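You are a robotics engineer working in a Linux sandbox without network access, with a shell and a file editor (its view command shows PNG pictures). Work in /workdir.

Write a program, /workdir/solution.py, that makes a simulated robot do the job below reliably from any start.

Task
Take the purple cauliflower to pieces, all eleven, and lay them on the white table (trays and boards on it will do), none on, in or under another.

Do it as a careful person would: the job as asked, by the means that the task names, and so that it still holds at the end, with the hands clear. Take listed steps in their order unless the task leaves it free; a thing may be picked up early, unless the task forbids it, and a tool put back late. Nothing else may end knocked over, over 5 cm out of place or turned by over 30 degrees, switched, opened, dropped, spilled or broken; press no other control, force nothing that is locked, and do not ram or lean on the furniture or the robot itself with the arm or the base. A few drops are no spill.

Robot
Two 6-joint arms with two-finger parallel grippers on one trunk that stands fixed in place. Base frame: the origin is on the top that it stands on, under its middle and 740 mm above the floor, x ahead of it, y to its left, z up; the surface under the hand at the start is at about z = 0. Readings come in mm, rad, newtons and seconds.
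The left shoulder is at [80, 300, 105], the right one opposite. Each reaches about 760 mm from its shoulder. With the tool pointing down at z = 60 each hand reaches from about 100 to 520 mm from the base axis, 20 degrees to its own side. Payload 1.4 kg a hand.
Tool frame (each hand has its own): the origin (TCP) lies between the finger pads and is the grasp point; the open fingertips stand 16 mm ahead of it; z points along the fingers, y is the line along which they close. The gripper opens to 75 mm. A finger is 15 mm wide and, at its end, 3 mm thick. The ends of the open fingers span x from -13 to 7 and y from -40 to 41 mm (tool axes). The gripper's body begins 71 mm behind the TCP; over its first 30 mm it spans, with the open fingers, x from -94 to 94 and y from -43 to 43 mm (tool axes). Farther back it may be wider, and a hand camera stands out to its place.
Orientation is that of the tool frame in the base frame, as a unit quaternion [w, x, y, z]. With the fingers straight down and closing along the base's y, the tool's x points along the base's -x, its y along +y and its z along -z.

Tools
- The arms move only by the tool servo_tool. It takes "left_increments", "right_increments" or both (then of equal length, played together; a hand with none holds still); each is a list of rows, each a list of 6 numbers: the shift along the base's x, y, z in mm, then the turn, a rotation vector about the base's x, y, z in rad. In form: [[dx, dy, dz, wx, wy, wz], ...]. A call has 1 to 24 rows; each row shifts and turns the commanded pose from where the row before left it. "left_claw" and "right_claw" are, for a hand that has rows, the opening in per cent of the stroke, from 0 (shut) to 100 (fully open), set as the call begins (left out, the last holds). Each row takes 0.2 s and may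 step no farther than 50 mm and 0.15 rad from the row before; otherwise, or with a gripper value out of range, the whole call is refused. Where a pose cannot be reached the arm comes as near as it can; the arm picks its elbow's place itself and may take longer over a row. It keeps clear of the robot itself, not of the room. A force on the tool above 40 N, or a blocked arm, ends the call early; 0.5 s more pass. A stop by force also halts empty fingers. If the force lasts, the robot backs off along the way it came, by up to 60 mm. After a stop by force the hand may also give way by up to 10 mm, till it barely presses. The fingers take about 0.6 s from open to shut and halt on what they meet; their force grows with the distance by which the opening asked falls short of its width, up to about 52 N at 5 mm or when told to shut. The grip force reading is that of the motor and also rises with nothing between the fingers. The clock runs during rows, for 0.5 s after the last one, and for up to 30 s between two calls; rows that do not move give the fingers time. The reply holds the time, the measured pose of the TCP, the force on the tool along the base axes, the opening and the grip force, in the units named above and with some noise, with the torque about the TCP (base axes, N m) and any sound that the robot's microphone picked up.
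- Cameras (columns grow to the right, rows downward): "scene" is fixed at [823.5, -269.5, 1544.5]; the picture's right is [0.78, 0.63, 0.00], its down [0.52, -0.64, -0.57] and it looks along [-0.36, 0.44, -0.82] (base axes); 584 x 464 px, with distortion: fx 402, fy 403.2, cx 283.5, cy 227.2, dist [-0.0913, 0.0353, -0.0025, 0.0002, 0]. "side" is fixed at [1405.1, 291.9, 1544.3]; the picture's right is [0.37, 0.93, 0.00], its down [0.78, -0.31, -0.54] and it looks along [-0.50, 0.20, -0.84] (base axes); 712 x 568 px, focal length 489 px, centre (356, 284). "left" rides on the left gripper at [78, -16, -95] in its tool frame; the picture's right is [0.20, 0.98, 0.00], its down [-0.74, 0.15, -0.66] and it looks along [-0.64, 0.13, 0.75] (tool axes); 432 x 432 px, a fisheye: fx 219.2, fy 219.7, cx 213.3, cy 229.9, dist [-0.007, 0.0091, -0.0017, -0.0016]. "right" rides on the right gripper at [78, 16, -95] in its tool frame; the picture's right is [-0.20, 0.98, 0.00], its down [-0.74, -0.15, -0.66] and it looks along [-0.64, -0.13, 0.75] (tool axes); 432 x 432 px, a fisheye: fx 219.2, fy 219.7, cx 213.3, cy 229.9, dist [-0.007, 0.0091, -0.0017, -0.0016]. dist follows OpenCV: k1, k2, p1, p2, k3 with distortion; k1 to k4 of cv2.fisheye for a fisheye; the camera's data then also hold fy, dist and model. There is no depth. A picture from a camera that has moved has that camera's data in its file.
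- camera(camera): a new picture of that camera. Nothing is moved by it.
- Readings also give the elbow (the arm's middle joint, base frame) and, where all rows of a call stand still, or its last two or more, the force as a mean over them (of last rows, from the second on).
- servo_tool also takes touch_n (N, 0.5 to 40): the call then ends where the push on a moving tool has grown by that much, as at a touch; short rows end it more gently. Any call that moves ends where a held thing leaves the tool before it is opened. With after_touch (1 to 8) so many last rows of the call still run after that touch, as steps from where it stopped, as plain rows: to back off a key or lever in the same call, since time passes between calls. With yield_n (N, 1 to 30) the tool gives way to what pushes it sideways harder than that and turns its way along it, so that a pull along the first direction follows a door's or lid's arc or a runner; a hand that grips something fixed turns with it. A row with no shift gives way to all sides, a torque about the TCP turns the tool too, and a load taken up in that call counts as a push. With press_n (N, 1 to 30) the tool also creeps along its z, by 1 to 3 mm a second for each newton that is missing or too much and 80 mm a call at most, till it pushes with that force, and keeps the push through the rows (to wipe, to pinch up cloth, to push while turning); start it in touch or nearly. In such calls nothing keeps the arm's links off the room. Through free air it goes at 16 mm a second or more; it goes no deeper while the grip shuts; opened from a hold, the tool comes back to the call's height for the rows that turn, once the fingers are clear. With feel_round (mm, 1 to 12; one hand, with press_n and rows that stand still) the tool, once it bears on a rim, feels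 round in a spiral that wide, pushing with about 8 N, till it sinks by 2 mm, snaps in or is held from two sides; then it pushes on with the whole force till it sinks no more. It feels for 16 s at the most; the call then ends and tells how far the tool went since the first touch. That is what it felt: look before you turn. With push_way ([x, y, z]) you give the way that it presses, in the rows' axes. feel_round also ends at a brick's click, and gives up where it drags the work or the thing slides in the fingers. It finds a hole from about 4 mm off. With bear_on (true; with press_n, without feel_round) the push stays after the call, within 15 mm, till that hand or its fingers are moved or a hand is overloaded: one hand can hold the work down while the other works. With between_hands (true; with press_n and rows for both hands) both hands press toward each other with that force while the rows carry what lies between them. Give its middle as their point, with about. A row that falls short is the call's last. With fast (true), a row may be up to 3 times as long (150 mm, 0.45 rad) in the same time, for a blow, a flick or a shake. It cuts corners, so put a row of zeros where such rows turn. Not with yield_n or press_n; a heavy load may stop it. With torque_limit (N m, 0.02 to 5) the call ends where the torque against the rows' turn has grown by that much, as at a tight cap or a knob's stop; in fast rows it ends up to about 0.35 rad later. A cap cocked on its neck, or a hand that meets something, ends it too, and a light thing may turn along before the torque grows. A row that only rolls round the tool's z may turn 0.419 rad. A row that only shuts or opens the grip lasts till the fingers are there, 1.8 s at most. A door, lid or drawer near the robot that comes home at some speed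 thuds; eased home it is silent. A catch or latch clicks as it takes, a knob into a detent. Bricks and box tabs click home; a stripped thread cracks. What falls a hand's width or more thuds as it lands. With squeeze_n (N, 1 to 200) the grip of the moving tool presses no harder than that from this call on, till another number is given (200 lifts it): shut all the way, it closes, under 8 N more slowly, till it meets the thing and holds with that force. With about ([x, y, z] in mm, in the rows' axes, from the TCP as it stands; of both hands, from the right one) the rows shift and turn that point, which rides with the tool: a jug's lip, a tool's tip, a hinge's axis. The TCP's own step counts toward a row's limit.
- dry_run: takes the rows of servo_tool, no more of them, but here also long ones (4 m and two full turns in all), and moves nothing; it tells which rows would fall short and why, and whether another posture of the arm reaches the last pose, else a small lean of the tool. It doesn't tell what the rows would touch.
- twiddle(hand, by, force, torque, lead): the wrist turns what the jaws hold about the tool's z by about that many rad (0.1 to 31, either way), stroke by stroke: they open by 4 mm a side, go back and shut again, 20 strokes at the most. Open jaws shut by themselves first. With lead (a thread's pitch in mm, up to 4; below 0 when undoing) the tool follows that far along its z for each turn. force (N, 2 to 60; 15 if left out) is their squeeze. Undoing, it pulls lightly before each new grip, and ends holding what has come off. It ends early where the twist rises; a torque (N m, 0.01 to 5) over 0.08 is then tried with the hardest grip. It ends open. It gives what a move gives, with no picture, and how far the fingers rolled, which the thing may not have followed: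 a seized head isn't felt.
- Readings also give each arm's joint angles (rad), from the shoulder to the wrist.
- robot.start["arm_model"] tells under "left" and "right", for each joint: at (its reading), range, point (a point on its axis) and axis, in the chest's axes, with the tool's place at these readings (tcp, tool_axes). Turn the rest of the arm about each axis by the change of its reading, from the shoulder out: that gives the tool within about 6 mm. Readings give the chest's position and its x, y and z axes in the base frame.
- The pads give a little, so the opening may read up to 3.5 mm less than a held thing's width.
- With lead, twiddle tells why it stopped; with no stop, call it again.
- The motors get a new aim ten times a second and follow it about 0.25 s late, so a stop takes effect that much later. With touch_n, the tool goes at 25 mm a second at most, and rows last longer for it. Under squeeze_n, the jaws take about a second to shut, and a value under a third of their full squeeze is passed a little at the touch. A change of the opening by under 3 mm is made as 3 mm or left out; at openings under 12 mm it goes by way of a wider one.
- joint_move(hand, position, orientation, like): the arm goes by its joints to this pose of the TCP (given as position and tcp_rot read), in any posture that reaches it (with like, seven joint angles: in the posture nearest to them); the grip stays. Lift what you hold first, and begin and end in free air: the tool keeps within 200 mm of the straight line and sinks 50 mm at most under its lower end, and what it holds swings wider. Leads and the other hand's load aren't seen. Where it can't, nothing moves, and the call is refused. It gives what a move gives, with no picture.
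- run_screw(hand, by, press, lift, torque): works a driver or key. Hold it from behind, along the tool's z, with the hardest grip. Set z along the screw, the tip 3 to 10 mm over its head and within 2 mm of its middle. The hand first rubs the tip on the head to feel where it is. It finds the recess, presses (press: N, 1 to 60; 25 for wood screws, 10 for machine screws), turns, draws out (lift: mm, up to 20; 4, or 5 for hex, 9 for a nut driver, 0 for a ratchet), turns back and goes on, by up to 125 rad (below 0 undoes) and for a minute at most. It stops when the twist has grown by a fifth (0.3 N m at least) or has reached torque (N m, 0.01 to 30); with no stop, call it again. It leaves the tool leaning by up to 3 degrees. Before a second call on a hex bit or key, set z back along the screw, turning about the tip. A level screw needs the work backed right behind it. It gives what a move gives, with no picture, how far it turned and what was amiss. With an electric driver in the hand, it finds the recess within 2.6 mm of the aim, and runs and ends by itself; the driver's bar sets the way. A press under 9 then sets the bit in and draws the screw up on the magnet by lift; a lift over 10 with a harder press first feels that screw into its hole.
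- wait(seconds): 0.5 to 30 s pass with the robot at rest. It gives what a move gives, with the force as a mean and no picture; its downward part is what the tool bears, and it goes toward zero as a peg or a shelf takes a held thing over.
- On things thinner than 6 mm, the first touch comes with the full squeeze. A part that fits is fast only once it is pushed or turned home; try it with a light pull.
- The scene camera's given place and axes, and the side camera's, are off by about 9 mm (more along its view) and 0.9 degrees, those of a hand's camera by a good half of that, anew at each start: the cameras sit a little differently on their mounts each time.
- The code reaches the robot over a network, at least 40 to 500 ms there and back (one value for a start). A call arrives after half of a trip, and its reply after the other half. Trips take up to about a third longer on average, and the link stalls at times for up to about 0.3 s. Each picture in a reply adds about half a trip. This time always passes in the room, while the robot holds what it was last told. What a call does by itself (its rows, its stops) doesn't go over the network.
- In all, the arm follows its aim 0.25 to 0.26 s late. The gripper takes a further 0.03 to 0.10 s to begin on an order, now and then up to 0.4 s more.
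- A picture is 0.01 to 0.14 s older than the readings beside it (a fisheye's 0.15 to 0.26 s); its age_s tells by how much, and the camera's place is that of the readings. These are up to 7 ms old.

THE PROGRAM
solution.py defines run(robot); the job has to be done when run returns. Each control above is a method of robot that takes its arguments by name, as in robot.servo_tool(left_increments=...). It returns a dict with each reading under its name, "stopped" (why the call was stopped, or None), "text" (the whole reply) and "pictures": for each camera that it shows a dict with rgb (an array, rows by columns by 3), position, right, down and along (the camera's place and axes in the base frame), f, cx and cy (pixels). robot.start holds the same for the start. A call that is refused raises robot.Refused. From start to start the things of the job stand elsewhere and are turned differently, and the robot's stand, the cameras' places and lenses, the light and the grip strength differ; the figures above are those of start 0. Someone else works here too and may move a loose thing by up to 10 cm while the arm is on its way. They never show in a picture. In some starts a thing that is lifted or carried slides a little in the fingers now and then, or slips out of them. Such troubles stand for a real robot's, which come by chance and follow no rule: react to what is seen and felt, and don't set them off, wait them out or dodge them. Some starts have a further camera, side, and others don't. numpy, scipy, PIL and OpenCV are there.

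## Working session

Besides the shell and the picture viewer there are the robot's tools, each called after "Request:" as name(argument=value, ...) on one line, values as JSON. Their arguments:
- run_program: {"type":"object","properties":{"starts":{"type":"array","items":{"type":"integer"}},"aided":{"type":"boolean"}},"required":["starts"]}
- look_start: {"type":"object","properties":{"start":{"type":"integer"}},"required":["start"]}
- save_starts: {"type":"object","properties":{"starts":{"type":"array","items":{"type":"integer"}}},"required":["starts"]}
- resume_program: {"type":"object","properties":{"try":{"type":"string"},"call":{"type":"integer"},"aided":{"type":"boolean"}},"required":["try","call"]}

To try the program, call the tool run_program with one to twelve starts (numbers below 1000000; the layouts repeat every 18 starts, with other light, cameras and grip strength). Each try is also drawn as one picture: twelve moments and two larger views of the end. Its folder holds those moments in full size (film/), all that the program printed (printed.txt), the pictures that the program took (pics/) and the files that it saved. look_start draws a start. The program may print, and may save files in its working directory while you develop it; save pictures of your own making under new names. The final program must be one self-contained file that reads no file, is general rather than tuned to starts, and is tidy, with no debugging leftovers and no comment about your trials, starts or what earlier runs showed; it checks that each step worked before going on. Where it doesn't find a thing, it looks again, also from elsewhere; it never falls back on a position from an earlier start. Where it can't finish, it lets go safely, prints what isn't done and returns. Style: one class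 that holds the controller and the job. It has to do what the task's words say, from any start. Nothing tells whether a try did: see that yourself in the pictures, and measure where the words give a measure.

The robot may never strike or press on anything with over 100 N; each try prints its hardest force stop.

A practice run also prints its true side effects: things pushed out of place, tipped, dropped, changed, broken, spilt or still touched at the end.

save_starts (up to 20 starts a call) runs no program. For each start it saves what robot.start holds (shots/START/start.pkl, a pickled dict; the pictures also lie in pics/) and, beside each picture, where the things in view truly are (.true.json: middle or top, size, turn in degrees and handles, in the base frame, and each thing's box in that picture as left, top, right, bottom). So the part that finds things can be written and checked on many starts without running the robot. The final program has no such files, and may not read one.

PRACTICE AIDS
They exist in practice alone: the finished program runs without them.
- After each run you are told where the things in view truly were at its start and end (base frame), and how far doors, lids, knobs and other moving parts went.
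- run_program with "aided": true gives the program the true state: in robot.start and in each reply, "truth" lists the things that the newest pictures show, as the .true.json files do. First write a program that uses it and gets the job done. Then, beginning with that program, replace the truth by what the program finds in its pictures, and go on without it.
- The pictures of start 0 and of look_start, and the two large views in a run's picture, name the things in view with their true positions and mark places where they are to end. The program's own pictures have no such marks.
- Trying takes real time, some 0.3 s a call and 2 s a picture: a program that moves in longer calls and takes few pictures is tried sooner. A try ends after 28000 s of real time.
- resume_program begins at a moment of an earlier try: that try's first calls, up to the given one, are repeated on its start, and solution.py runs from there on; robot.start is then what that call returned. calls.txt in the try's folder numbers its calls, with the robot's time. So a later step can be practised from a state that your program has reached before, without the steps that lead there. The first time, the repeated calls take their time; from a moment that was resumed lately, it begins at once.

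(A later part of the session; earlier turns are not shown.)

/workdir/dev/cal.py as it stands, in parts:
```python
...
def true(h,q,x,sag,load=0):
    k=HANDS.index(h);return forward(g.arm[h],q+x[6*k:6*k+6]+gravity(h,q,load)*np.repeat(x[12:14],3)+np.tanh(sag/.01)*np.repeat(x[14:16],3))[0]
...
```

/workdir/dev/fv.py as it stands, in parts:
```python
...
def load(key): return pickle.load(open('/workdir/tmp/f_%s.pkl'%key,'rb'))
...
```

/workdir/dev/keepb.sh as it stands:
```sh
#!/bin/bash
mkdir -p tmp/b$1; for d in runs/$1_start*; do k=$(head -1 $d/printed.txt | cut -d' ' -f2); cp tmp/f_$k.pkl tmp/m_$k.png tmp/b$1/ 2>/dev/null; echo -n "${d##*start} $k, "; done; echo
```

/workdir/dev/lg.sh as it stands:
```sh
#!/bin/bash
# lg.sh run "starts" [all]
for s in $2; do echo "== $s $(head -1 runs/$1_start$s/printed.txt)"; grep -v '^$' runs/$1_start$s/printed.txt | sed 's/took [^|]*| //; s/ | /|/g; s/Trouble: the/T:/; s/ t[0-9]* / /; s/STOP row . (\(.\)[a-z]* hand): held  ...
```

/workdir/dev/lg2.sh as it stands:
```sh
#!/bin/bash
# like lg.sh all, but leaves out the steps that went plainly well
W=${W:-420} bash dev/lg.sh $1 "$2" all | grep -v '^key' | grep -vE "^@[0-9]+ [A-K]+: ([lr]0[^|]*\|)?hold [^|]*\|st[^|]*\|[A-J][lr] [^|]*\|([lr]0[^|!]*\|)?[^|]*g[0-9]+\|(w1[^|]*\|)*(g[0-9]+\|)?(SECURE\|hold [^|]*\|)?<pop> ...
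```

```bash
cd /workdir; bash dev/keepb.sh 149; grep -h -o "CL[0-9]*>[0-9]*" runs/149_start*/printed.txt | tr '\n' ' '; sed -i 's/| sed .s\/took/| sed "s\/CL[0-9]*>[0-9]* | \/\/" | sed '"'"'s\/took/' dev/lg.sh; W=420 bash dev/lg2.sh 149 "90 91 92 93 94 95 96 97 98 99 100 101"
```

```text
100 d4571, 101 d2662, 90 d7085, 91 d6104, 92 d6882, 93 d5650, 94 d5795, 95 d3044, 96 d5436, 97 d5805, 98 d2988, 99 d6065, 
CL44>43 CL45>44 CL46>46 CL46>46 CL47>46 CL43>44 CL43>43 CL47>47 CL43>43 CL44>44 == 90 key d7085
@8 ABCDEFGHIJK: TURN|Dl f4.0 s-1 c12|25,-39,74/22,-2,82 g35|l0.06!|T: head is not where it should be
@31 ABCDEFGHIJK: new 487,67|id l 487,67,30 True 0.65 437,118,12 yaw5 up -0.00,-0.00,1.00|
@35 ABCDEFGHIJK: TURN|Dl f7.1 s-1 c7|29,-39,76/26,-4,83 g32|l0.00!|T: head is not where it should be
@56 ABCDEFGHIJK: new 499,60|id l 499,60,30 True 0.58 447,112,12 yaw8 up -0.00,-0.00,1.00|
@60 ABCDEFGHIJK: TURN|Dl f7.1 s-1 c4|32,-39,72/29,-1,80 g36|<pop>|l0.62 -14,-17,0 0° |yaw-109|
@78 ABCDEFGHIJK: Dl f0.4 s1 c6|28,-22,76/26,-1,81 g19|w10 26,-13,80 g11|LEFTl|T: fingers slid off
@99 ABCDEFGHIJK: new 445,61|id l 445,61,30 True 0.57 455,84,12 yaw-97 up 0.00,-0.01,1.00|
@104 ABCDEFGHIJK: TURN|Dr f4.0 s1 c86|T: fingers met nothing
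@121 ABCDEFGHIJK: new 439,74|id l 439,74,30 True 0.65 457,94,11 yaw-97 up 0.01,-0.00,1.00|
@125 ABCEFGHIJK: Gl f0.0 s1 c0|-15,-13,69/11,-13,75 g23|g19|l0.42 -2,-1,4 9° |
@142 ABCEFGHIJK: st3 246,7,103 up1.0|Kr f0.0 s-1|T: fingers met nothing
@162 ABCEFGHIJK: l0.72 4,-21,15 28° |st1 335,7,111 up1.0|st1 335,7,111 up1.0|Kr f0.0 s-1|20,-12,0/20,-12,40 g38|g37|HOLD 0.54 4,1,-5 0,0,0° g36.6|SECURE|HOLD 0.55 4,1,-4 1,-1,0° g36.6|HOLD 0.55 5,0,-4 0,0,-1° g36.6|<pop>|
@208 ABCEFGHIJK: INSPECT|HOLD 0.49 5,-1,-5 -2,1,-4° g36.6|st1 348,3,76 up0.9|0.61|
@215 ABCEFGHIJK: hold 0.73 5,0,-5 -2,1,-4° g36.6|st6 400,-64,131 up0.3|Gl f0.4 s1|<snap>|<pop>|-4,-8,53/15,-8,58 g17|T: grip is too shallow
<thud>|
@241 ABCEFGHIJK: INSPECT|HOLD 0.48 6,-1,-5 0,2,-4° g36.6|st1 335,-2,85 up0.9|CENSUS ABCEFHIJK|0.63|
@272 ACEFHIJK: HOLD 0.72 6,-1,-8 0,6,-6° g36.6|st6 331,-83,130 up0.3|Il f0.0 s1|-32,-17,20/-3,-16,34 g29|g24|SECURE|hold 0.63 1,0,-2 -1,-1,0° g38.5|<pop>|+F19 (17:17) g22,38|TRAVEL l 1.22,-0.10,2.30,-0.21,1.85,-0.34 now 0.93,-0.40,2.03,0.33,1.39,-0.60 want 0.07,0.64,1.15,0.82,1.59,0.03 other 0.22,-0.06,2.35,0.06,0.71,-0.31 ["left joints allow a turn about the tool's z of: [1.396, -2.618]"]|T: arm did not arrive
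@309 ACEFHJK: lay 343,249|
@315 ACEFHJK: INSPECT|hold 0.62 1,1,-2 -1,-2,-1° g38.1|st1 329,1,81 up0.9|0.71|
@502 K: INSPECT|r0.71 6,5,3 7° |HOLD 0.71 -6,-5,2 8,-1,-7° g36.3|st1 342,1,88 up0.9|0.00|
@509 K: lay 463,-116|SURVEY|8|5|7|6|
END @529 cpu119 K
== 91 key d6104
@140 ACEFHIJK: hold 0.76 0,-2,0 -3,-3,-2° g36.7|st11 389,6,154 up0.5|Ir f0.0 s1|-32,-19,22/-2,-19,36 g31|g24|LEFTr|+F19 (17:14) g0,37|T: floret slipped out of the fingers
@168 ACEFHIJK: INSPECT|hold 0.75 0,-1,0 -3,-2,-2° g36.5|st1 320,11,80 up0.9|0.66|
@407 K: lay 328,258|SURVEY|5|8|7|8|
END @425 cpu63 K
== 92 key d6882
@107 ABCEFHIJK: hold 0.75 0,-1,-2 -2,-2,-1° g36.9|st6 345,85,110 up0.3|Br f0.0 s-1|69,-14,38/47,-15,62 g30|w12 63,-7,30 g30|w12 60,1,28 g30|w12 57,12,27 g30|w13 54,17,26 g29|w14 53,20,25 g28|g27|<pop>|-(26:26) g26,36|T: floret does not come off
@148 ABCEFHIJK: INSPECT|l0.72 7,7,5 18° |HOLD 0.72 4,2,-1 -11,15,0° g36.0|st1 320,6,85 up0.9|0.65|
@153 ABCEFHIJK: hold 0.77 4,1,-1 -11,15,0° g36.0|st6 281,47,115 up0.1|Br f0.0 s1|67,-20,43/45,-21,66 g29|w12 49,-23,32 g29|g25|+F8 (0:2) g25,36|lay 363,-220|
@211 ACEFHJK: hold 0.77 0,3,-3 -15,-1,-2° g35.5|st19 319,35,469 up0.2|Jr f6.4 s-1|-21,-32,5/-21,-32,36 g28|g28|SECURE|l0.74 3,1,-9 22° |LEFTr|l0.67 9,19,-4 17° |<pop, pop, pop>|l0.59 -13,15,-1 19° |HOLD 0.59 -9,0,17 1,-10,16° g44.5|T: hold on the core is not sound
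<thud, thud>|
@254 ACEFHJK: new 178,51 321,-197 232,-3 691,157|id l 178,51,30 False 0.48|id l 232,-3,30 False 0.40|new 323,-190 459,-118 227,-5 190,42|id l 227,-5,30 False 0.35|id l 190,42,30 True 0.43 252,98,78 yaw-171 up 0.28,0.57,-0.77|
@266 ACEFHJK: Sl f7.5 s-1 c7|l0.20!|T: head is not where it was
@272 ACEFHJK: new 179,52 320,-196 232,-2 688,158|id l 179,52,30 False 0.47|id l 232,-2,30 False 0.38|new 324,-190 228,-5 189,41|id l 228,-5,30 False 0.41|id l 189,41,30 False 0.43|new 676,125 190,38 230,6|id l 676,125,30 False 0.25|id l 190,38,30 False 0.36|Trouble: no place to look from
@292 ACEFHJK: new 180,52 235,-2 689,161|id l 180,52,30 False 0.47|id l 235,-2,30 False 0.40|new 324,-191 460,-118 228,-5 189,41|id l 228,-5,30 False 0.38|id l 189,41,30 False 0.47|new 188,39 675,124 230,6|id r 188,39,30 True 0.54 119,53,2 yaw80 up 0.03,-0.02,1.00|
@309 ACEFHJK: T: head is out of reach
@309 ACEFHJK: new 178,51 320,-196 232,-2 690,157|id l 178,51,30 False 0.47|id l 232,-2,30 False 0.40|new 324,-190 460,-118 228,-5 189,41|id l 228,-5,30 False 0.35|id l 189,41,30 False 0.46|new 189,39 678,126 229,7|id r 189,39,30 True 0.58 119,53,3 yaw80 up 0.02,-0.02,1.00|
@327 ACEFHJK: T: head is out of reach
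@327 ACEFHJK: new 179,52 321,-197 232,-2 692,157|id l 179,52,30 False 0.44|id l 232,-2,30 False 0.38|new 324,-191 228,-5 190,41|id l 228,-5,30 False 0.39|id l 190,41,30 False 0.47|new 189,39 676,125 229,6|id r 189,39,30 True 0.57 119,54,1 yaw80 up 0.03,-0.02,1.00|
@345 ACEFHJK: T: head is out of reach
@345 ACEFHJK: new 179,52 321,-197 233,-2 690,157|id l 179,52,30 False 0.45|id l 233,-2,30 False 0.36|new 324,-190 460,-118 228,-4 189,41|id l 228,-4,30 False 0.34|id l 189,41,30 False 0.45|new 190,38 676,124 230,6|id r 190,38,30 True 0.59 120,55,-3 yaw78 up 0.01,-0.05,1.00|
@363 ACEFHJK: T: head is out of reach
@363 ACEFHJK: new 179,52 321,-196 232,-2 688,157|id l 179,52,30 False 0.44|id l 232,-2,30 False 0.36|new 324,-190 228,-5 189,41|id l 228,-5,30 False 0.32|id l 189,41,30 False 0.44|new 188,38 676,124 230,5|id r 188,38,30 True 0.54 119,53,2 yaw80 up 0.04,-0.02,1.00|
@381 ACEFHJK: T: head is out of reach
@381 ACEFHJK: new 178,52 321,-197 232,-2 690,157|id l 178,52,30 False 0.48|id l 232,-2,30 False 0.38|new 324,-190 460,-118 228,-5 190,42|id l 228,-5,30 False 0.37|id l 190,42,30 False 0.46|new 189,40 676,125 230,7|id r 189,40,30 True 0.57 118,51,5 yaw81 up 0.02,-0.00,1.00|
@399 ACEFHJK: Sl f7.5 s-1 c27|CENSUS EFHJK|T: head is not as it was
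@406 EFHJK: new 179,52 321,-196 232,-2 687,157|id l 179,52,30 True 0.67 116,46,6 yaw77 up -0.11,0.03,0.99|
@410 EFHK: Sl f7.5 s-1 c26|-34,1,1/-34,-25,1 g23|g22|l0.18 8,2,0 3° |
@426 EFHK: st6 268,31,127 up1.0|Kr f0.0 s-1|13,-18,-3/14,-18,40 g40|g39|r0.71 -7,-3,1 4° |HOLD 0.71 2,0,-4 -3,3,-2° g39.0|SECURE|HOLD 0.74 1,0,-3 -1,1,0° g39.0|HOLD 0.75 3,-1,-2 1,2,2° g40.1|
@466 EFHK: INSPECT|hold 0.67 -1,0,-1 2,10,4° g38.7|st1 333,5,93 up0.9|CENSUS EHK|0.52|
@472 EHK: hold 0.69 -1,1,-4 9,13,5° g38.5|st9 298,-57,196 up0.5|Hl f1.0 s1|T: fingers caught on something else
@495 EHK: INSPECT|HOLD 0.89 -4,-1,-1 8,11,2° g38.0|st1 337,4,95 up0.9|0.51|
@500 EHK: hold 0.79 -4,-1,0 6,10,1° g37.8|st10 237,-34,328 up0.9|Hl f0.5 s1|T: fingers caught on something else
@522 EHK: INSPECT|HOLD 0.77 -3,-2,0 9,10,-2° g36.7|st1 347,-1,90 up1.0|0.58|
@527 EHK: hold 0.75 -3,-2,0 11,10,-3° g36.6|st11 253,-60,318 up0.9|Hl f0.5 s1|-5,-43,1/-6,-43,52 g49|<pop, thud>|g38|LEFTr|<pop, thud>|+F23 (21:19) g40,0|lay 426,216|
@563 EK: new 318,-193 380,227 687,161 311,59 229,3|Trouble: no place to look from
id r 311,59,30 True 0.64 294,50,44 yaw-164 up -0.96,-0.23,0.13|
@569 EK: Sr f5.3 s-1 c5|T: fingers met nothing
@584 EK: new 318,-192 380,228 687,161 311,59 228,4|Trouble: no place to look from
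id r 311,59,30 True 0.66 295,48,44 yaw-164 up -0.96,-0.23,0.13|
@589 EK: Sr f5.3 s-1 c5|T: fingers met nothing
@603 EK: 
END @603 cpu455 EK
== 93 key d5650
@139 ACEFHIJK: hold 0.72 -3,-1,0 -3,-5,-2° g35.7|st10 382,7,151 up0.5|Ir f0.0 s1|TRAVEL r 0.15,0.28,1.67,0.64,1.60,0.01 now 0.15,0.28,1.67,0.64,1.60,0.01 want 1.43,-0.16,2.79,-1.09,2.61,-0.92 other 0.52,-0.01,2.12,-0.18,0.87,0.31 ["left joints allow a turn about the tool's z of: [2.269, -1.745]"]|Trouble: no free way
@147 ACEFHIJK: INSPECT|hold 0.72 -3,-2,0 -3,-6,-2° g35.7|st1 316,9,83 up0.9|0.62|
@152 ACEFHIJK: hold 0.73 -3,-2,0 -3,-6,-2° g35.7|st10 396,21,149 up0.5|Ir f0.0 s1|-33,-17,18/0,-17,33 g33|g24|LEFTr|+F19 (17:15) g0,36|T: floret slipped out of the fingers
@183 ACEFHIJK: INSPECT|hold 0.64 -3,-1,-1 -3,-6,-3° g35.5|st1 322,9,81 up0.9|0.63|
@418 K: lay 458,255|SURVEY|6|9|4|8|
END @435 cpu70 K
== 94 key d5795
@71 ABCEFGHIJK: hold 0.67 1,-2,0 -2,0,-1° g36.2|st6 421,2,189 up0.2|Gr f0.0 s1|-16,-15,69/9,-16,76 g23|g20|BLOCKEDl|<pop>|+F21 (19:16) g20,36|lay 456,-253|
@167 ACEFHJK: hold 0.67 2,-1,-3 -3,2,-2° g34.9|st20 342,-60,540 up0.2|Jr f6.4 s-1|-25,-31,5/-25,-31,38 g30|g28|SECURE|l0.82 -5,14,1 15° |HOLD 0.72 -9,-2,5 2,-1,1° g35.0|HOLD 0.69 -6,-1,3 -1,0,3° g35.0|<pop>|BLOCKEDl|pull False F26 (24:25) g21,35|T: floret does not come off
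<thud, thud>|
@227 ACEFHJK: INSPECT|HOLD 0.64 -5,-1,2 -3,2,2° g33.8|st1 318,-1,81 up0.9|0.57|
@233 ACEFHJK: hold 0.63 -6,-1,2 0,2,0° g33.8|st20 309,-12,524 up0.2|Jr f6.4 s-1|CENSUS ACEFHK|T: head is not as it was
@246 ACEFHK: INSPECT|HOLD 0.69 -6,0,3 -4,2,1° g33.7|st1 319,1,76 up0.9|0.56|
@315 ACFK: HOLD 0.59 -6,0,0 -5,4,-1° g32.5|st11 250,31,237 up1.0|Fr f3.5 s-1|19,-46,3/19,-46,37 g31|g29|SECURE|hold 0.61 -3,-3,0 8,0,-3° g34.7|<pop>|+F19 (17:17) g29,34|lay 541,-104|
@421 K: new 481,-43|lay 400,255|SURVEY|6|7|6|7|
END @440 cpu72 K
== 95 key d3044
@8 ABCDEFGHIJK: TURN|Dl f0.4 s1 c0|26,-36,69/22,0,77 g34|<pop>|l0.55 7,-6,1 12° |yaw101|
@24 ABCDEFGHIJK: Dl f0.4 s1 c1|22,-35,70/19,-1,77 g31|w10 22,-27,67 g31|l0.50 0,10,-47 5° |lay 398,259|
@121 ABCEFHIJK: hold 0.79 -1,-2,0 -3,-4,-2° g36.7|st6 353,71,109 up0.4|Br f0.0 s-1|72,-15,43/50,-17,67 g29|w12 69,-15,45 g26|w12 62,-22,54 g0|T: grip is too shallow
@145 ABCEFHIJK: INSPECT|HOLD 0.81 -4,-2,-1 -2,-10,-3° g36.6|st1 317,14,87 up0.8|0.60|
@180 ACEFHIJK: l0.79 -8,-2,0 12° |HOLD 0.79 -8,-1,-3 -4,-22,-3° g36.4|st9 360,33,180 up0.4|Ir f0.4 s1|-35,-19,18/-2,-19,33 g34|g24|SECURE|hold 0.74 -4,-2,1 -1,0,-1° g36.4|<pop>|+F19 (17:17) g21,36|lay 453,-154|
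@279 ACEFK: hold 0.58 -5,1,1 -7,-2,0° g35.4|st6 210,53,198 up0.9|Er f0.4 s1|6,-47,39/34,-26,46 g32|g30|<pop>|+F15 (9:5) g24,35|LEFTr|<thud>|TRAVEL r 0.62,-0.07,1.72,1.01,0.49,-0.94 now 0.61,-0.07,1.71,1.01,0.49,-0.95 want 0.64,0.11,1.83,0.56,1.54,0.00 other 0.44,-0.16,2.22,0.68,0.61,0.99 ["right joints allow a turn about the tool's z of: [3.142, -1.047]", 'heard: thud', 'stopped in row 1 (right hand): the held thing 
@299 ACFK: lay 385,-69|
@305 ACFK: INSPECT|HOLD 0.55 -6,2,2 -7,-2,-3° g35.0|st1 323,7,77 up0.9|0.68|
@407 K: lay 526,237|SURVEY|6|7|5|6|
END @425 cpu71 K
== 96 key d5436
@206 ACEFHK: l0.41!|l0.41!|HOLD 0.41 1,-2,0 0,2,0° g37.0|st9 323,19,181 up0.4|Hr f0.0 s1|-5,-44,4/-4,-44,49 g42|g38|SECURE|l0.26!|l0.31!|l0.28!|l0.36!|HOLD 0.36 0,-3,0 0,-1,0° g36.8|l0.33!|l0.31!|l0.29!|l0.38!|HOLD 0.38 0,-3,0 0,0,1° g36.8|<pop>|+F21 (19:20) g38,37|lay 281,-235|
@317 ACK: l0.40!|l0.39!|HOLD 0.39 -2,-2,2 4,0,-4° g36.3|st7 393,13,119 up0.1|Cr f0.4 s1|r0.54 5,-6,0 2° |40,-38,3/40,-38,39 g33|g30|SECURE|hold 0.76 -1,-2,-2 3,0,-1° g37.2|<pop>|+F21 (19:20) g30,37|new 309,222 353,-120|lay 348,-32|
@400 K: lay 459,260|SURVEY|6|9|6|8|
END @419 cpu83 K
== 97 key d5805
@8 ABCDEFGHIJK: Dl f0.4 s1 c0|24,-35,70/21,-1,77 g32|w10 23,-33,69 g34|w12 21,-30,67 g35|w12 18,-29,66 g35|w13 12,-29,66 g35|w14 3,-32,65 g35|<pop>|w16 -1,-28,62 g33|<snap>|l0.42 2,9,-2 7° |T: topmost floret is still fast
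@41 ABCDEFGHIJK: new 197,28|id l 197,28,30 True 0.69 150,22,14 yaw73 up -0.00,0.01,1.00|
@46 ABCDEFGHIJK: Dl f0.4 s1 c1|23,-34,72/20,1,79 g33|w10 24,-27,70 g33|w12 24,-21,67 g35|w12 24,-15,65 g35|w13 21,-12,64 g35|w14 16,-11,64 g35|<pop>|w16 16,-4,61 g33|l0.51 6,18,-43 7° |lay 473,248|
@120 ABCEFGHIJK: INSPECT|hold 0.74 0,-3,0 -1,-1,0° g36.8|st1 319,10,75 up0.9|0.69|
@191 ACEFHIJK: hold 0.79 0,-1,1 -3,7,-1° g36.6|st10 350,25,163 up0.5|Ir f0.0 s1|-31,-16,19/0,-16,34 g31|g23|LEFTr|+F19 (17:17) g0,36|T: floret slipped out of the fingers
@220 ACEFHIJK: INSPECT|hold 0.73 1,-1,-1 -9,7,-1° g36.1|st1 320,1,78 up0.9|0.66|
@457 K: new 465,-7|lay 346,225|SURVEY|7|7|7|8|
END @476 cpu73 K
== 98 key d2988
@8 ABCDEFGHIJK: TURN|Dl f1.8 s1 c1|25,-35,72/21,0,79 g33|yaw168|
@26 ABCDEFGHIJK: Dl f0.4 s-1 c3|20,-33,71/17,1,79 g33|w10 18,-28,70 g33|w12 18,-23,65 g34|<pop>|w12 18,-19,61 g33|l0.59 -3,9,-38 2° |lay 475,258|
@56 ABCEFGHIJK: Gl f1.8 s1 c5|-16,-12,69/8,-12,75 g22|g19|l0.13 0,7,10 8° |
@74 ABCEFGHIJK: st1 335,10,109 up1.0|Kr f0.0 s-1|16,-16,0/16,-16,41 g38|g37|hold 0.87 0,3,1 1,0,-1° g36.8|
@92 ABCEFGHIJK: hold 0.84 0,3,1 -2,0,-2° g36.8|st6 413,-85,121 up0.3|Gl f0.0 s1|-13,-10,61/10,-10,67 g22|T: grip is too shallow
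<pop>|
@116 ABCEFGHIJK: INSPECT|hold 0.77 1,4,1 -7,-2,-1° g36.5|st1 343,0,87 up0.8|0.66|
@121 ABCEFGHIJK: hold 0.72 1,2,1 -3,-2,-2° g36.5|<thud>|st6 283,-83,171 up0.3|Gl f0.0 s1|CENSUS ABCEFHIJK|T: head is not as it was
@132 ABCEFHIJK: INSPECT|hold 0.77 0,1,2 0,-1,-3° g36.5|st1 330,3,86 up0.9|0.55|
@137 ABCEFHIJK: hold 0.71 1,2,1 1,-1,-4° g36.5|st6 389,-14,194 up0.4|Bl f0.0 s-1|68,-18,38/46,-19,62 g29|w12 59,-15,31 g29|Trouble: a pose is out of reach
<pop>|<thud>|TRAVEL l 1.42,-0.06,2.74,-1.44,2.65,-0.59 now 1.42,-0.06,2.74,-1.44,2.65,-0.59 want -0.08,-0.24,1.69,0.95,1.52,0.01 other 0.71,0.19,1.41,1.11,1.19,0.34 ["left joints allow a turn about the tool's z of: [0.175, -1.396]"]|Trouble: no free way
@161 ABCEFHIJK: INSPECT|hold 0.66 0,1,1 0,-1,-3° g36.5|TRAVEL l 1.42,-0.06,2.74,-1.44,2.65,-0.59 now 1.42,-0.06,2.74,-1.44,2.65,-0.59 want -0.08,-0.24,1.69,0.95,1.52,0.01 other 0.71,0.19,1.41,1.11,1.19,0.34 ['taken']|Trouble: no free way
TRAVEL l 1.59,0.12,2.83,-1.46,2.74,-0.89 now 1.59,0.12,2.83,-1.46,2.74,-0.89 want -0.08,-0.24,1.69,0.95,1.52,0.01 other 0.73,0.20,1.43,1.12,1.19,0.34 ["left joints allow a turn about the tool's z of: [0.524, -1.745]"]|Trouble: no free way
@165 ABCEFHIJK: INSPECT|r0.64 -12,-1,0 22° |HOLD 0.64 5,0,-3 -3,21,-5° g36.5|TRAVEL l 1.59,0.12,2.83,-1.46,2.74,-0.89 now 1.59,0.12,2.83,-1.46,2.74,-0.89 want -0.08,-0.24,1.69,0.95,1.52,0.01 other 0.73,0.20,1.43,1.12,1.19,0.34 ['taken']|Trouble: no free way
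@172 ABCEFHIJK: INSPECT|HOLD 0.66 5,1,-3 -3,21,-5° g36.5|st1 346,-1,90 up0.9|CENSUS ACEFHIJK|0.60|
@177 ACEFHIJK: HOLD 0.54 5,2,-3 -7,20,-5° g36.5|st7 319,-6,142 up0.0|Il f0.4 s-1|-34,-24,19/-4,-24,33 g30|g27|SECURE|r0.51 3,3,4 13° |hold 0.55 3,1,-2 2,1,-2° g36.5|<pop>|+F14 (8:6) g20,36|new 250,291|lay 366,256|
@358 AK: r0.56 -5,-4,-2 3° |HOLD 0.56 9,-1,-9 2,5,-10° g34.6|st7 369,22,184 up0.8|Al f0.4 s-1|l0.39!|55,-15,-1/55,-15,30 g28|g26|SECURE|hold 0.49 -4,3,-1 3,1,-1° g38.4|<pop>|+F19 (17:17) g25,38|lay 564,245|
@399 K: INSPECT|r0.51 17,2,-1 28° |HOLD 0.51 -17,5,-3 -9,-25,-7° g37.8|st1 334,16,81 up0.8|0.00|
@406 K: lay 478,-246|SURVEY|10|7|7|4|
END @426 cpu89 K
== 99 key d6065
@379 K: lay 338,251|SURVEY|4|8|6|5|
END @397 cpu58 K
== 100 key d4571
@143 ACEFHIJK: hold 0.72 1,-2,1 -3,9,0° g36.6|st11 358,9,163 up0.5|Ir f0.0 s1|TRAVEL r 0.18,0.05,1.90,0.90,1.57,0.02 now 0.18,0.05,1.90,0.90,1.57,0.02 want 1.47,-0.34,2.84,-0.84,2.55,-1.11 other 0.52,-0.11,2.23,-0.22,0.88,0.36 ["left joints allow a turn about the tool's z of: [2.443, -1.571]"]|Trouble: no free way
@151 ACEFHIJK: INSPECT|hold 0.60 1,-1,2 -3,8,-1° g36.5|st1 320,7,79 up0.9|0.59|
@395 K: new 381,1|lay 309,252|SURVEY|5|7|7|8|
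END @414 cpu62 K
== 101 key d2662
@105 ABCEFHIJK: hold 0.61 -2,-2,0 -1,-1,-1° g35.4|st6 360,61,107 up0.3|Br f0.0 s-1|66,-20,39/45,-22,63 g29|w12 61,-17,35 g29|<pop>|w12 53,-14,31 g29|<snap>|g27|<pop>|+F19 (17:20) g26,35|lay 480,-260|
@169 ACEFHJK: hold 0.64 -1,-2,-1 -4,-1,-2° g35.1|st21 376,56,537 up0.3|Jr f6.4 s-1|-19,-34,6/-19,-34,45 g36|g35|SECURE|l0.32!|l0.38!|<pop, pop, thud>|l0.53 -9,-7,-3 16° |HOLD 0.53 -12,-5,-2 14,0,8° g40.6|<pop>|BLOCKEDr|pull False F26 (24:25) g19,41|T: floret does not come off
<thud, thud>|
@214 ACEFHJK: INSPECT|HOLD 0.47 -13,-5,-5 16,0,10° g40.0|st1 322,6,83 up0.7|CENSUS CEFHK|0.67|
@221 CEFHK: l0.70 2,16,5 21° |HOLD 0.70 -7,-1,9 5,19,10° g39.7|st11 303,43,227 up0.5|Hr f1.1 s1|-10,-43,6/-10,-43,49 g39|g37|<pop>|+F19 (17:19) g37,38|lay 244,-208|
@254 CEFK: INSPECT|l0.69 0,-2,7 15° |HOLD 0.69 -9,4,4 -8,27,10° g37.4|st1 323,-2,71 up0.9|0.59|
@261 CEFK: HOLD 0.72 -9,4,7 -7,28,8° g37.4|st11 246,53,204 up0.8|Er f0.4 s1|r0.71 3,-4,5 2° |4,-48,41/33,-27,48 g33|g30|-(25:25) g29,31|T: floret does not come off
@300 CEFK: INSPECT|HOLD 0.46 -12,6,7 -8,35,-3° g30.7|st1 318,10,76 up0.9|0.55|
@305 CEFK: HOLD 0.48 -10,8,8 -13,38,-4° g30.4|st8 242,69,209 up0.9|Er f0.4 s1|r0.69 6,-4,6 0° |<snap>|7,-50,40/35,-29,47 g33|g29|SECURE|l0.64 -1,-11,-11 15° |HOLD 0.64 -5,-3,5 7,-2,-2° g36.5|HOLD 0.57 4,1,-2 -8,0,0° g34.2|BLOCKEDl|pull False F25 (23:25) g28,34|T: floret does not come off
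@363 CEFK: INSPECT|HOLD 0.56 5,0,-4 -9,0,-1° g33.9|st1 317,8,80 up0.9|0.63|
@369 CEFK: hold 0.67 7,-2,-6 -7,1,-2° g33.9|st6 272,60,207 up0.9|Er f0.4 s1|5,-48,39/32,-28,46 g32|g28|SECURE|HOLD 0.71 2,-2,-3 -4,1,0° g33.9|HOLD 0.71 2,-2,-4 -5,0,0° g33.6|<pop>|+F15 (9:7) g27,34|lay 546,-142|
@491 K: lay 433,240|SURVEY|5|7|6|7|
END @510 cpu77 K
```

```bash
cd /workdir; for r in 147 149; do for d in runs/${r}_start*; do s=${d##*start}; W=330 bash dev/lg.sh $r $s all | grep -E '\|J[lr] f' | sed "s/^@[0-9]* /$s /; s/|new [^|]*//; s/|lay [^|]*//; s/ [A-K]*: [^s]*st/ st/" ; done; done | cut -c1-190; python3 - <<'E'
import json
t=json.load(open('/workdir/shots/4/pics/000_scene.true.json'))['things']
print([x for x in t if 'table' in x['name']])
E
```

```text
78 st22 312,122,454 up0.4|Jr f9.3 s-1|-18,-36,4/-18,-36,45 g37|g34|SECURE|hold 0.48 0,-3,-1 -1,1,1° g36.7|<pop>|+F22 (20:21) g34,37|
79 st20 531,37,255 up0.6|Jr f9.3 s-1|-19,-36,4/-19,-35,45 g37|g34|SECURE|HOLD 0.64 13,-3,-6 1,0,0° g37.4|hold 0.62 3,-3,-4 1,2,-2° g37.4|<pop>|+F20 (17:23) g34,37|
80 st15 430,71,141 up0.1|Jl f6.4 s-1|-20,-34,6/-20,-33,44 g36|g33|SECURE|hold 0.90 -1,0,1 1,0,-1° g36.9|<pop>|+F22 (20:19) g33,37|
81 st21 450,115,238 up0.8|Jr f11.4 s-1|-21,-33,4/-22,-33,45 g39|g34|SECURE|hold 0.81 1,-2,-1 -1,0,1° g36.2|<pop>|+F22 (20:20) g33,36|
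82 st20 446,152,228 up0.7|Jr f9.3 s-1|-19,-34,5/-20,-34,44 g36|g34|SECURE|hold 0.48 0,-2,-1 0,0,0° g37.0|<pop>|+F22 (20:22) g34,37|
83 st19 399,168,211 up0.6|Jr f9.3 s-1|-19,-34,3/-19,-34,44 g38|g34|<pop>|+F20 (17:22) g34,37|
84 st19 407,173,225 up0.6|Jr f9.3 s-1|-18,-34,5/-19,-34,46 g38|g34|SECURE|hold 0.66 0,-2,0 1,-1,0° g36.9|<pop>|+F20 (17:20) g34,37|
85 st20 481,-88,247 up0.7|Jr f9.3 s-1|-20,-33,9/-21,-33,47 g35|g34|SECURE|HOLD 0.69 5,-2,2 -1,0,1° g37.1|hold 0.63 4,-2,-3 1,0,0° g37.1|<pop>|+F20 (17:19) g33,37|
86 st21 363,159,245 up0.8|Jr f11.4 s-1|-21,-34,5/-21,-34,47 g39|g34|SECURE|hold 0.46 0,-1,-1 -1,0,1° g37.3|<pop>|+F22 (20:21) g33,37|
87 st21 413,-95,245 up0.7|Jr f11.4 s-1|-22,-32,4/-23,-32,46 g38|g34|SECURE|hold 0.65 4,-2,-2 -1,0,1° g37.2|<pop>|+F20 (17:18) g34,37|
88 st21 372,170,260 up0.8|Jr f11.4 s-1|-21,-34,6/-22,-34,44 g35|g33|SECURE|HOLD 0.55 -6,-2,-1 2,0,-1° g35.1|HOLD 0.60 1,-2,-7 -1,1,1° g37.2|<pop>|+F22 (20:24) g33,37|
89 st21 459,103,263 up0.8|Jr f11.4 s-1|-21,-33,4/-21,-33,46 g39|g36|SECURE|hold 0.63 0,-2,1 -2,0,1° g36.6|<pop>|+F22 (20:21) g33,37|
100 st18 335,-27,488 up0.2|Jr f6.4 s-1|-18,-37,5/-18,-37,44 g36|g33|SECURE|hold 0.66 0,-3,1 0,0,0° g37.3|<pop>|+F22 (20:20) g33,37|
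101 st21 376,56,537 up0.3|Jr f6.4 s-1|-19,-34,6/-19,-34,45 g36|g35|SECURE|l0.32!|l0.38!|<pop, pop, thud>|l0.53 -9,-7,-3 16° |HOLD 0.53 -12,-5,-2 14,0,8° g40.6|<pop>|BLOCKEDr|pull False F26 (
90 st17 475,57,152 up-0.2|Jl f6.4 s-1|-18,-36,5/-18,-35,45 g37|g33|<pop>|+F22 (20:21) g33,38|
91 st20 315,-12,535 up0.2|Jr f6.4 s-1|-18,-38,4/-18,-38,44 g37|g33|SECURE|hold 0.74 0,-3,-1 0,1,0° g37.4|<pop>|+F20 (17:19) g33,36|
92 st19 319,35,469 up0.2|Jr f6.4 s-1|-21,-32,5/-21,-32,36 g28|g28|SECURE|l0.74 3,1,-9 22° |LEFTr|l0.67 9,19,-4 17° |<pop, pop, pop>|l0.59 -13,15,-1 19° |HOLD 0.59 -9,0,17 1,-10,16° g44.5|T: 
93 st20 306,40,449 up0.3|Jr f9.3 s-1|-19,-35,5/-20,-35,43 g35|g33|<pop>|+F22 (20:20) g33,35|
94 st20 342,-60,540 up0.2|Jr f6.4 s-1|-25,-31,5/-25,-31,38 g30|g28|SECURE|l0.82 -5,14,1 15° |HOLD 0.72 -9,-2,5 2,-1,1° g35.0|HOLD 0.69 -6,-1,3 -1,0,3° g35.0|<pop>|BLOCKEDl|pull False F26 (24
94 st20 309,-12,524 up0.2|Jr f6.4 s-1|CENSUS ACEFHK|T: head is not as it was
95 st21 310,56,458 up0.3|Jr f9.3 s-1|-19,-35,5/-19,-35,44 g36|g35|<pop>|+F22 (20:22) g34,36|
96 st23 326,39,541 up0.2|Jr f9.3 s-1|-20,-33,4/-20,-33,45 g38|g34|SECURE|hold 0.69 1,-2,0 0,2,0° g37.9|<pop>|+F22 (20:20) g34,37|
97 st19 309,54,439 up0.3|Jr f6.4 s-1|-17,-37,5/-17,-37,45 g37|g33|SECURE|hold 0.77 0,-2,0 -2,0,1° g37.3|<pop>|+F20 (17:18) g33,37|
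98 st18 499,-6,157 up-0.2|Jl f6.4 s-1|-18,-36,6/-18,-36,44 g35|g33|<pop>|+F22 (20:19) g33,35|
99 st21 299,59,487 up0.3|Jr f9.3 s-1|-20,-35,6/-20,-36,44 g36|g33|SECURE|hold 0.77 0,-3,0 0,1,1° g37.8|<pop>|+F22 (20:21) g33,38|
[{'name': 'white table', 'top': [345.0, -31.0, 0.0], 'size': [1193.0, 780.0], 'yaw': 90.0}]
```

View /workdir/runs/149_start94/film.png

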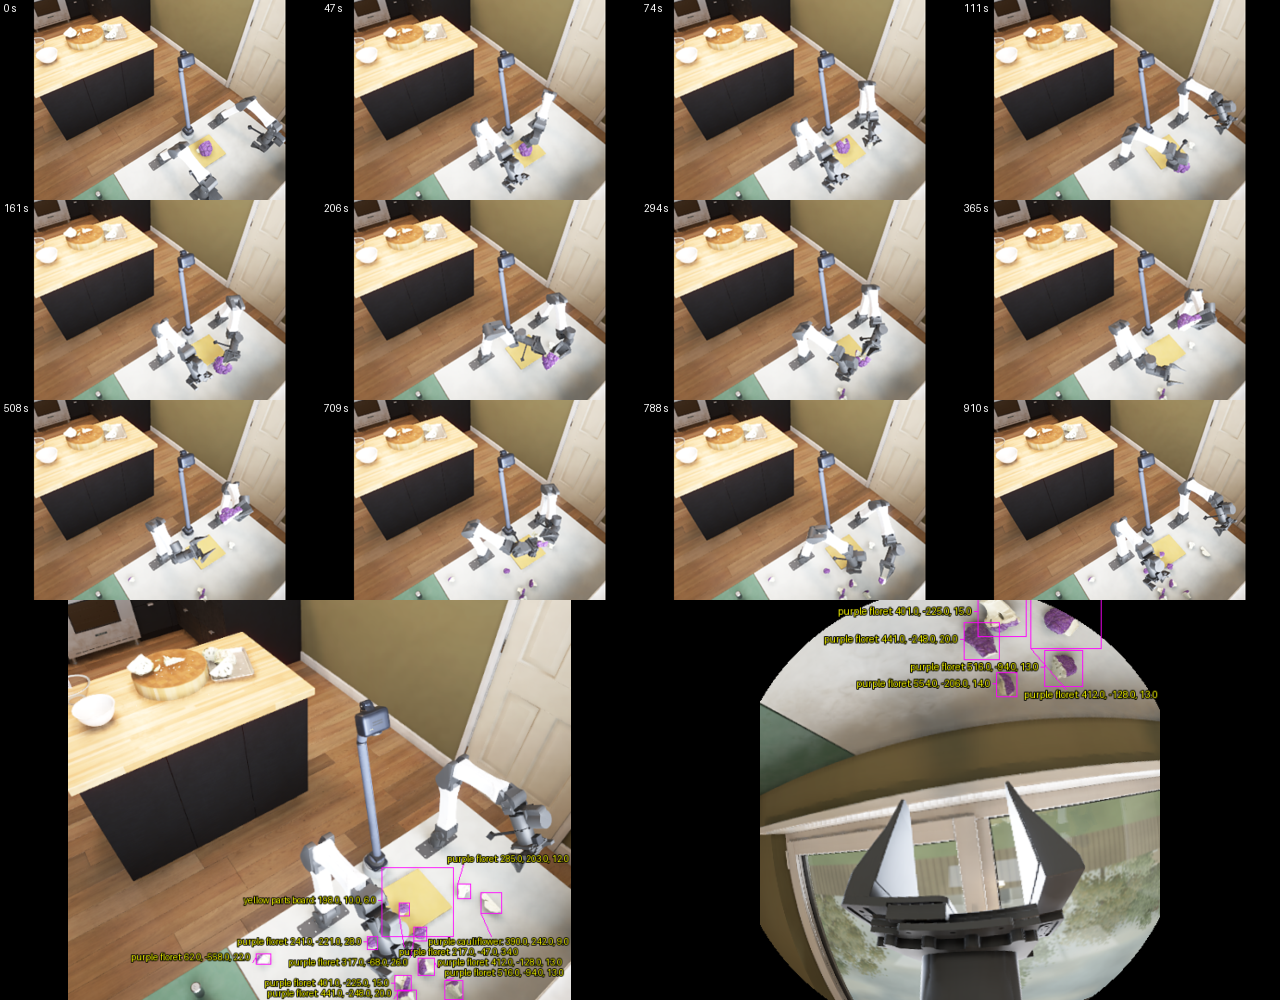

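```bash
cd /workdir; ls dev dev/src; wc -l dev/src/*; cat dev/src/stage.py
```

```text
dev:
an1.py
an2.py
an3.py
an4.py
an5.py
an6.py
b.sh
base.py
build.sh
c0.pkl
c0D.pkl
c0_B.pkl
c0_B1.pkl
c0_Din.pkl
c0_Dpop.pkl
c0_G1.pkl
c0_hold.pkl
c0_hold2.pkl
c0_holdG.pkl
c0_loneA.pkl
c0_near.pkl
c0_nearH.pkl
c0_noD.pkl
c0_noDB.pkl
c0_offB.pkl
c0_offC.pkl
c0_offE.pkl
c0_offG.pkl
c0_preA.pkl
c0_preE.pkl
c0_preF.pkl
c0_preJ.pkl
c0_zH.pkl
c0_zI.pkl
c0_zJ.pkl
cal.py
cells.pkl
dome.pkl
e1.py
e10.py
e11.py
e12.py
e13.py
e14.py
e15.py
e16.py
e17.py
e18.py
e19.py
e2.py
e20.py
e21.py
e22.py
e23.py
e24.py
e25.py
e26.py
e27.py
e28.py
e29.py
e3.py
e30.py
e31.py
e4.py
e40.py
e41.py
e42.py
e43.py
e44.py
e45.py
e46.py
e47.py
e5.py
e6.py
e7.py
e8.py
e9.py
ed.py
f1.py
f10.py
f11.py
f12.py
f13.py
f14.py
f15.py
f2.py
f3.py
f3s.py
f4.py
f5.py
f6.py
f7.py
f8.py
f9.py
face363.pkl
face434.pkl
face_old.py
fake.py
final.sh
fv.py
geo.py
grips_search.py
hull.pkl
hull.py
keepb.sh
kin.py
lastpics.sh
lg.sh
lg2.sh
lib.py
lib2.py
load.py
mktab.py
mktab2.py
mock.py
model.py
mont.py
off.py
pr.sh
rect.pkl
s12_J.pkl
s2_A.pkl
s2_A2.pkl
s2_B.pkl
s2_DE.pkl
s2_Drim.pkl
s2_hold.pkl
s2_noB.pkl
s2_over.pkl
s2_over2.pkl
s2_pop.pkl
s2_pry.pkl
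s_B.pkl
s_B2.pkl
s_B8.pkl
s_D.pkl
s_hold.pkl
s_hold7.pkl
src_v1
src_v2
src_v3
src_v3b
src_v4
src_v5
st
st1.py
st2.py
st3.py
st4.py
stereo.pkl
t1.py
t10.py
t11.py
t12.py
t13.py
t2.py
t20.py
t21.py
t22.py
t23.py
t24.py
t25.py
t26.py
t27.py
t28.py
t29.py
t3.py
t30.py
t31.py
t32.py
t33.py
t34.py
t35.py
t36.py
t37.py
t38.py
t39.py
t4.py
t40.py
t41.py
t42.py
t43.py
t5.py
t50.py
t51.py
t6.py
t7.py
t8.py
t9.py
tab.pkl
top.py
views4.pkl
views_all.pkl
vis.py
w184.pkl
w435.pkl
ws.py
x.py
x_old.pyls: cannot access 'dev/src': No such file or directory
wc: 'dev/src/*': No such file or directory
cat: dev/src/stage.py: No such file or directory
```

```bash
cd /workdir; cat dev/src/job.py
```

```text
cat: dev/src/job.py: No such file or directory
```

```bash
cd /workdir; ls; cat dev/b.sh dev/final.sh; wc -l src/*; cat src/stage.py
```

```text
dev
pics
runs
shots
solution.py
src
start0
tmp
#!/bin/bash
cd /workdir/src; cat head.py tables.py geom.py shape.py vision.py find.py face.py arm.py grips.py stage.py ctl.py job.py > ../solution.py; cd ../dev; cat x.py "$@" >> ../solution.py
#!/bin/bash
cd /workdir/src; cat head.py tables.py geom.py shape.py vision.py find.py face.py arm.py grips.py stage.py ctl.py job.py run.py > ../solution.py
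   138 src/arm.py
   362 src/ctl.py
    89 src/face.py
   137 src/find.py
    74 src/geom.py
    93 src/grips.py
    13 src/head.py
   563 src/job.py
     4 src/run.py
    95 src/shape.py
    48 src/stage.py
    99 src/tables.py
   189 src/vision.py
  1904 total


# ---------------------------------------------------------------- where the two hands work together

PULL = 27  # N; no floret is pulled harder
BRUISE = 35.5  # N; nor does a finger press harder on one
CLAMP = 50  # N; the squeeze on the core
LAG = 0.43  # rad; an arm counts as blocked when a joint is much farther than this from its aim
KNUCKLES = np.array([(0, 0, 16), (-90, -50, -70), (-90, 50, -70), (10, -55, -70), (10, 55, -70), (100, 0, -105),
                     (-80, 0, -205), (-10, 0, -205), (-45, -36, -205), (-45, 36, -205)], float)


def strain_cost(arm, T, point, force):
    """How awkward it is for an arm to reach tool poses and to pull there; also the middle line of the arm."""
    angles, margin = posture(arm, T)
    bent = angles + strain(arm, angles, point, force)
    (_, joints, _), (sprung, sprung_joints, _) = forward(arm, angles), forward(arm, bent)
    away, away_margin = posture(arm, back(T, 70))
    margin = np.min([margin, away_margin, np.minimum(bent - arm.limits[0], arm.limits[1] - bent).min(1)], 0)
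    points = np.concatenate([apply(T, KNUCKLES), apply(sprung, KNUCKLES), apply(sprung, [[0, 0, 70]])], 1)
    links = np.concatenate([joints[:, 2:], sprung_joints[:, 2:], forward(arm, away)[1][:, 2:]], 1)
    room = np.min([points[..., 2].min(1) - 80, links[..., 2].min(1) - 110, elbow_room(points) - 30, elbow_room(links) - 60], 0)
    jump = norm(sprung[:, :3, 3] - T[:, :3, 3], axis=1)
    cost = (np.maximum(0, 0.2 - margin) / 0.06) ** 2 + (np.maximum(0, -room) / 8) ** 2 + jump / 60
    cost += (np.maximum(0, np.maximum(np.abs(bent - angles).max(1), 0.8 * norm(bent - angles, axis=1)) - LAG) / 0.04) ** 2
    return cost, angles, np.concatenate([joints[:, 2:], (joints[:, 2:3] + joints[:, 3:4]) / 2], 1)


def stage(arms, hold, grips, faults, point, pull, up, random, near):
    """A pose of the head in which one arm, near to a posture, can hold it and the other can pull at a point (both in its frame).

    The longer up is, the more is it kept upright. Returns the pose, the number of the grip that the other arm takes, and the cost."""
    count, brood = 20000, 4000
    T = pose(random.uniform([220, -120, 120], [500, 120, 380], (count, 3)), Rotation.random(count, random).as_matrix())
    picks = random.integers(len(grips), size=count)
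    for spread in np.geomspace(0.5, 0.03, 10):
        force, heart = T[:, :3, :3] @ pull, apply(T, point)
        fits = strain_cost(arms[0], T @ hold, heart, -force), strain_cost(arms[1], T @ grips[picks], heart, force)
        room = norm(fits[0][2][:, :, None] - fits[1][2][:, None], axis=3).min((1, 2))
        cost = fits[0][0] + fits[1][0] + faults[picks] + (np.maximum(0, 130 - room) / 10) ** 2 + heart[:, 2] / 100
        cost += norm((heart - [330, 0, 0])[:, :2] / 150, axis=1) ** 2 + (norm(up) - T[:, 2, :3] @ up) ** 2 + 0.15 * norm(fits[0][1] - near, axis=1)
        best = np.argsort(cost)[:int(900 * spread)]
        result = T[best[0]], picks[best[0]], cost[best[0]]
        parents = np.resize(best, brood)
        T, picks, size = T[parents], picks[parents], spread * (np.arange(brood) >= len(best))[:, None]
        T = pose(T[:, :3, 3] + 100 * size * random.normal(size=(brood, 3)), rot(size * random.normal(size=(brood, 3))) @ T[:, :3, :3])
        picks = np.where(random.random(brood) < 0.5 * size[:, 0], random.integers(len(grips), size=brood), picks)
    return result
```

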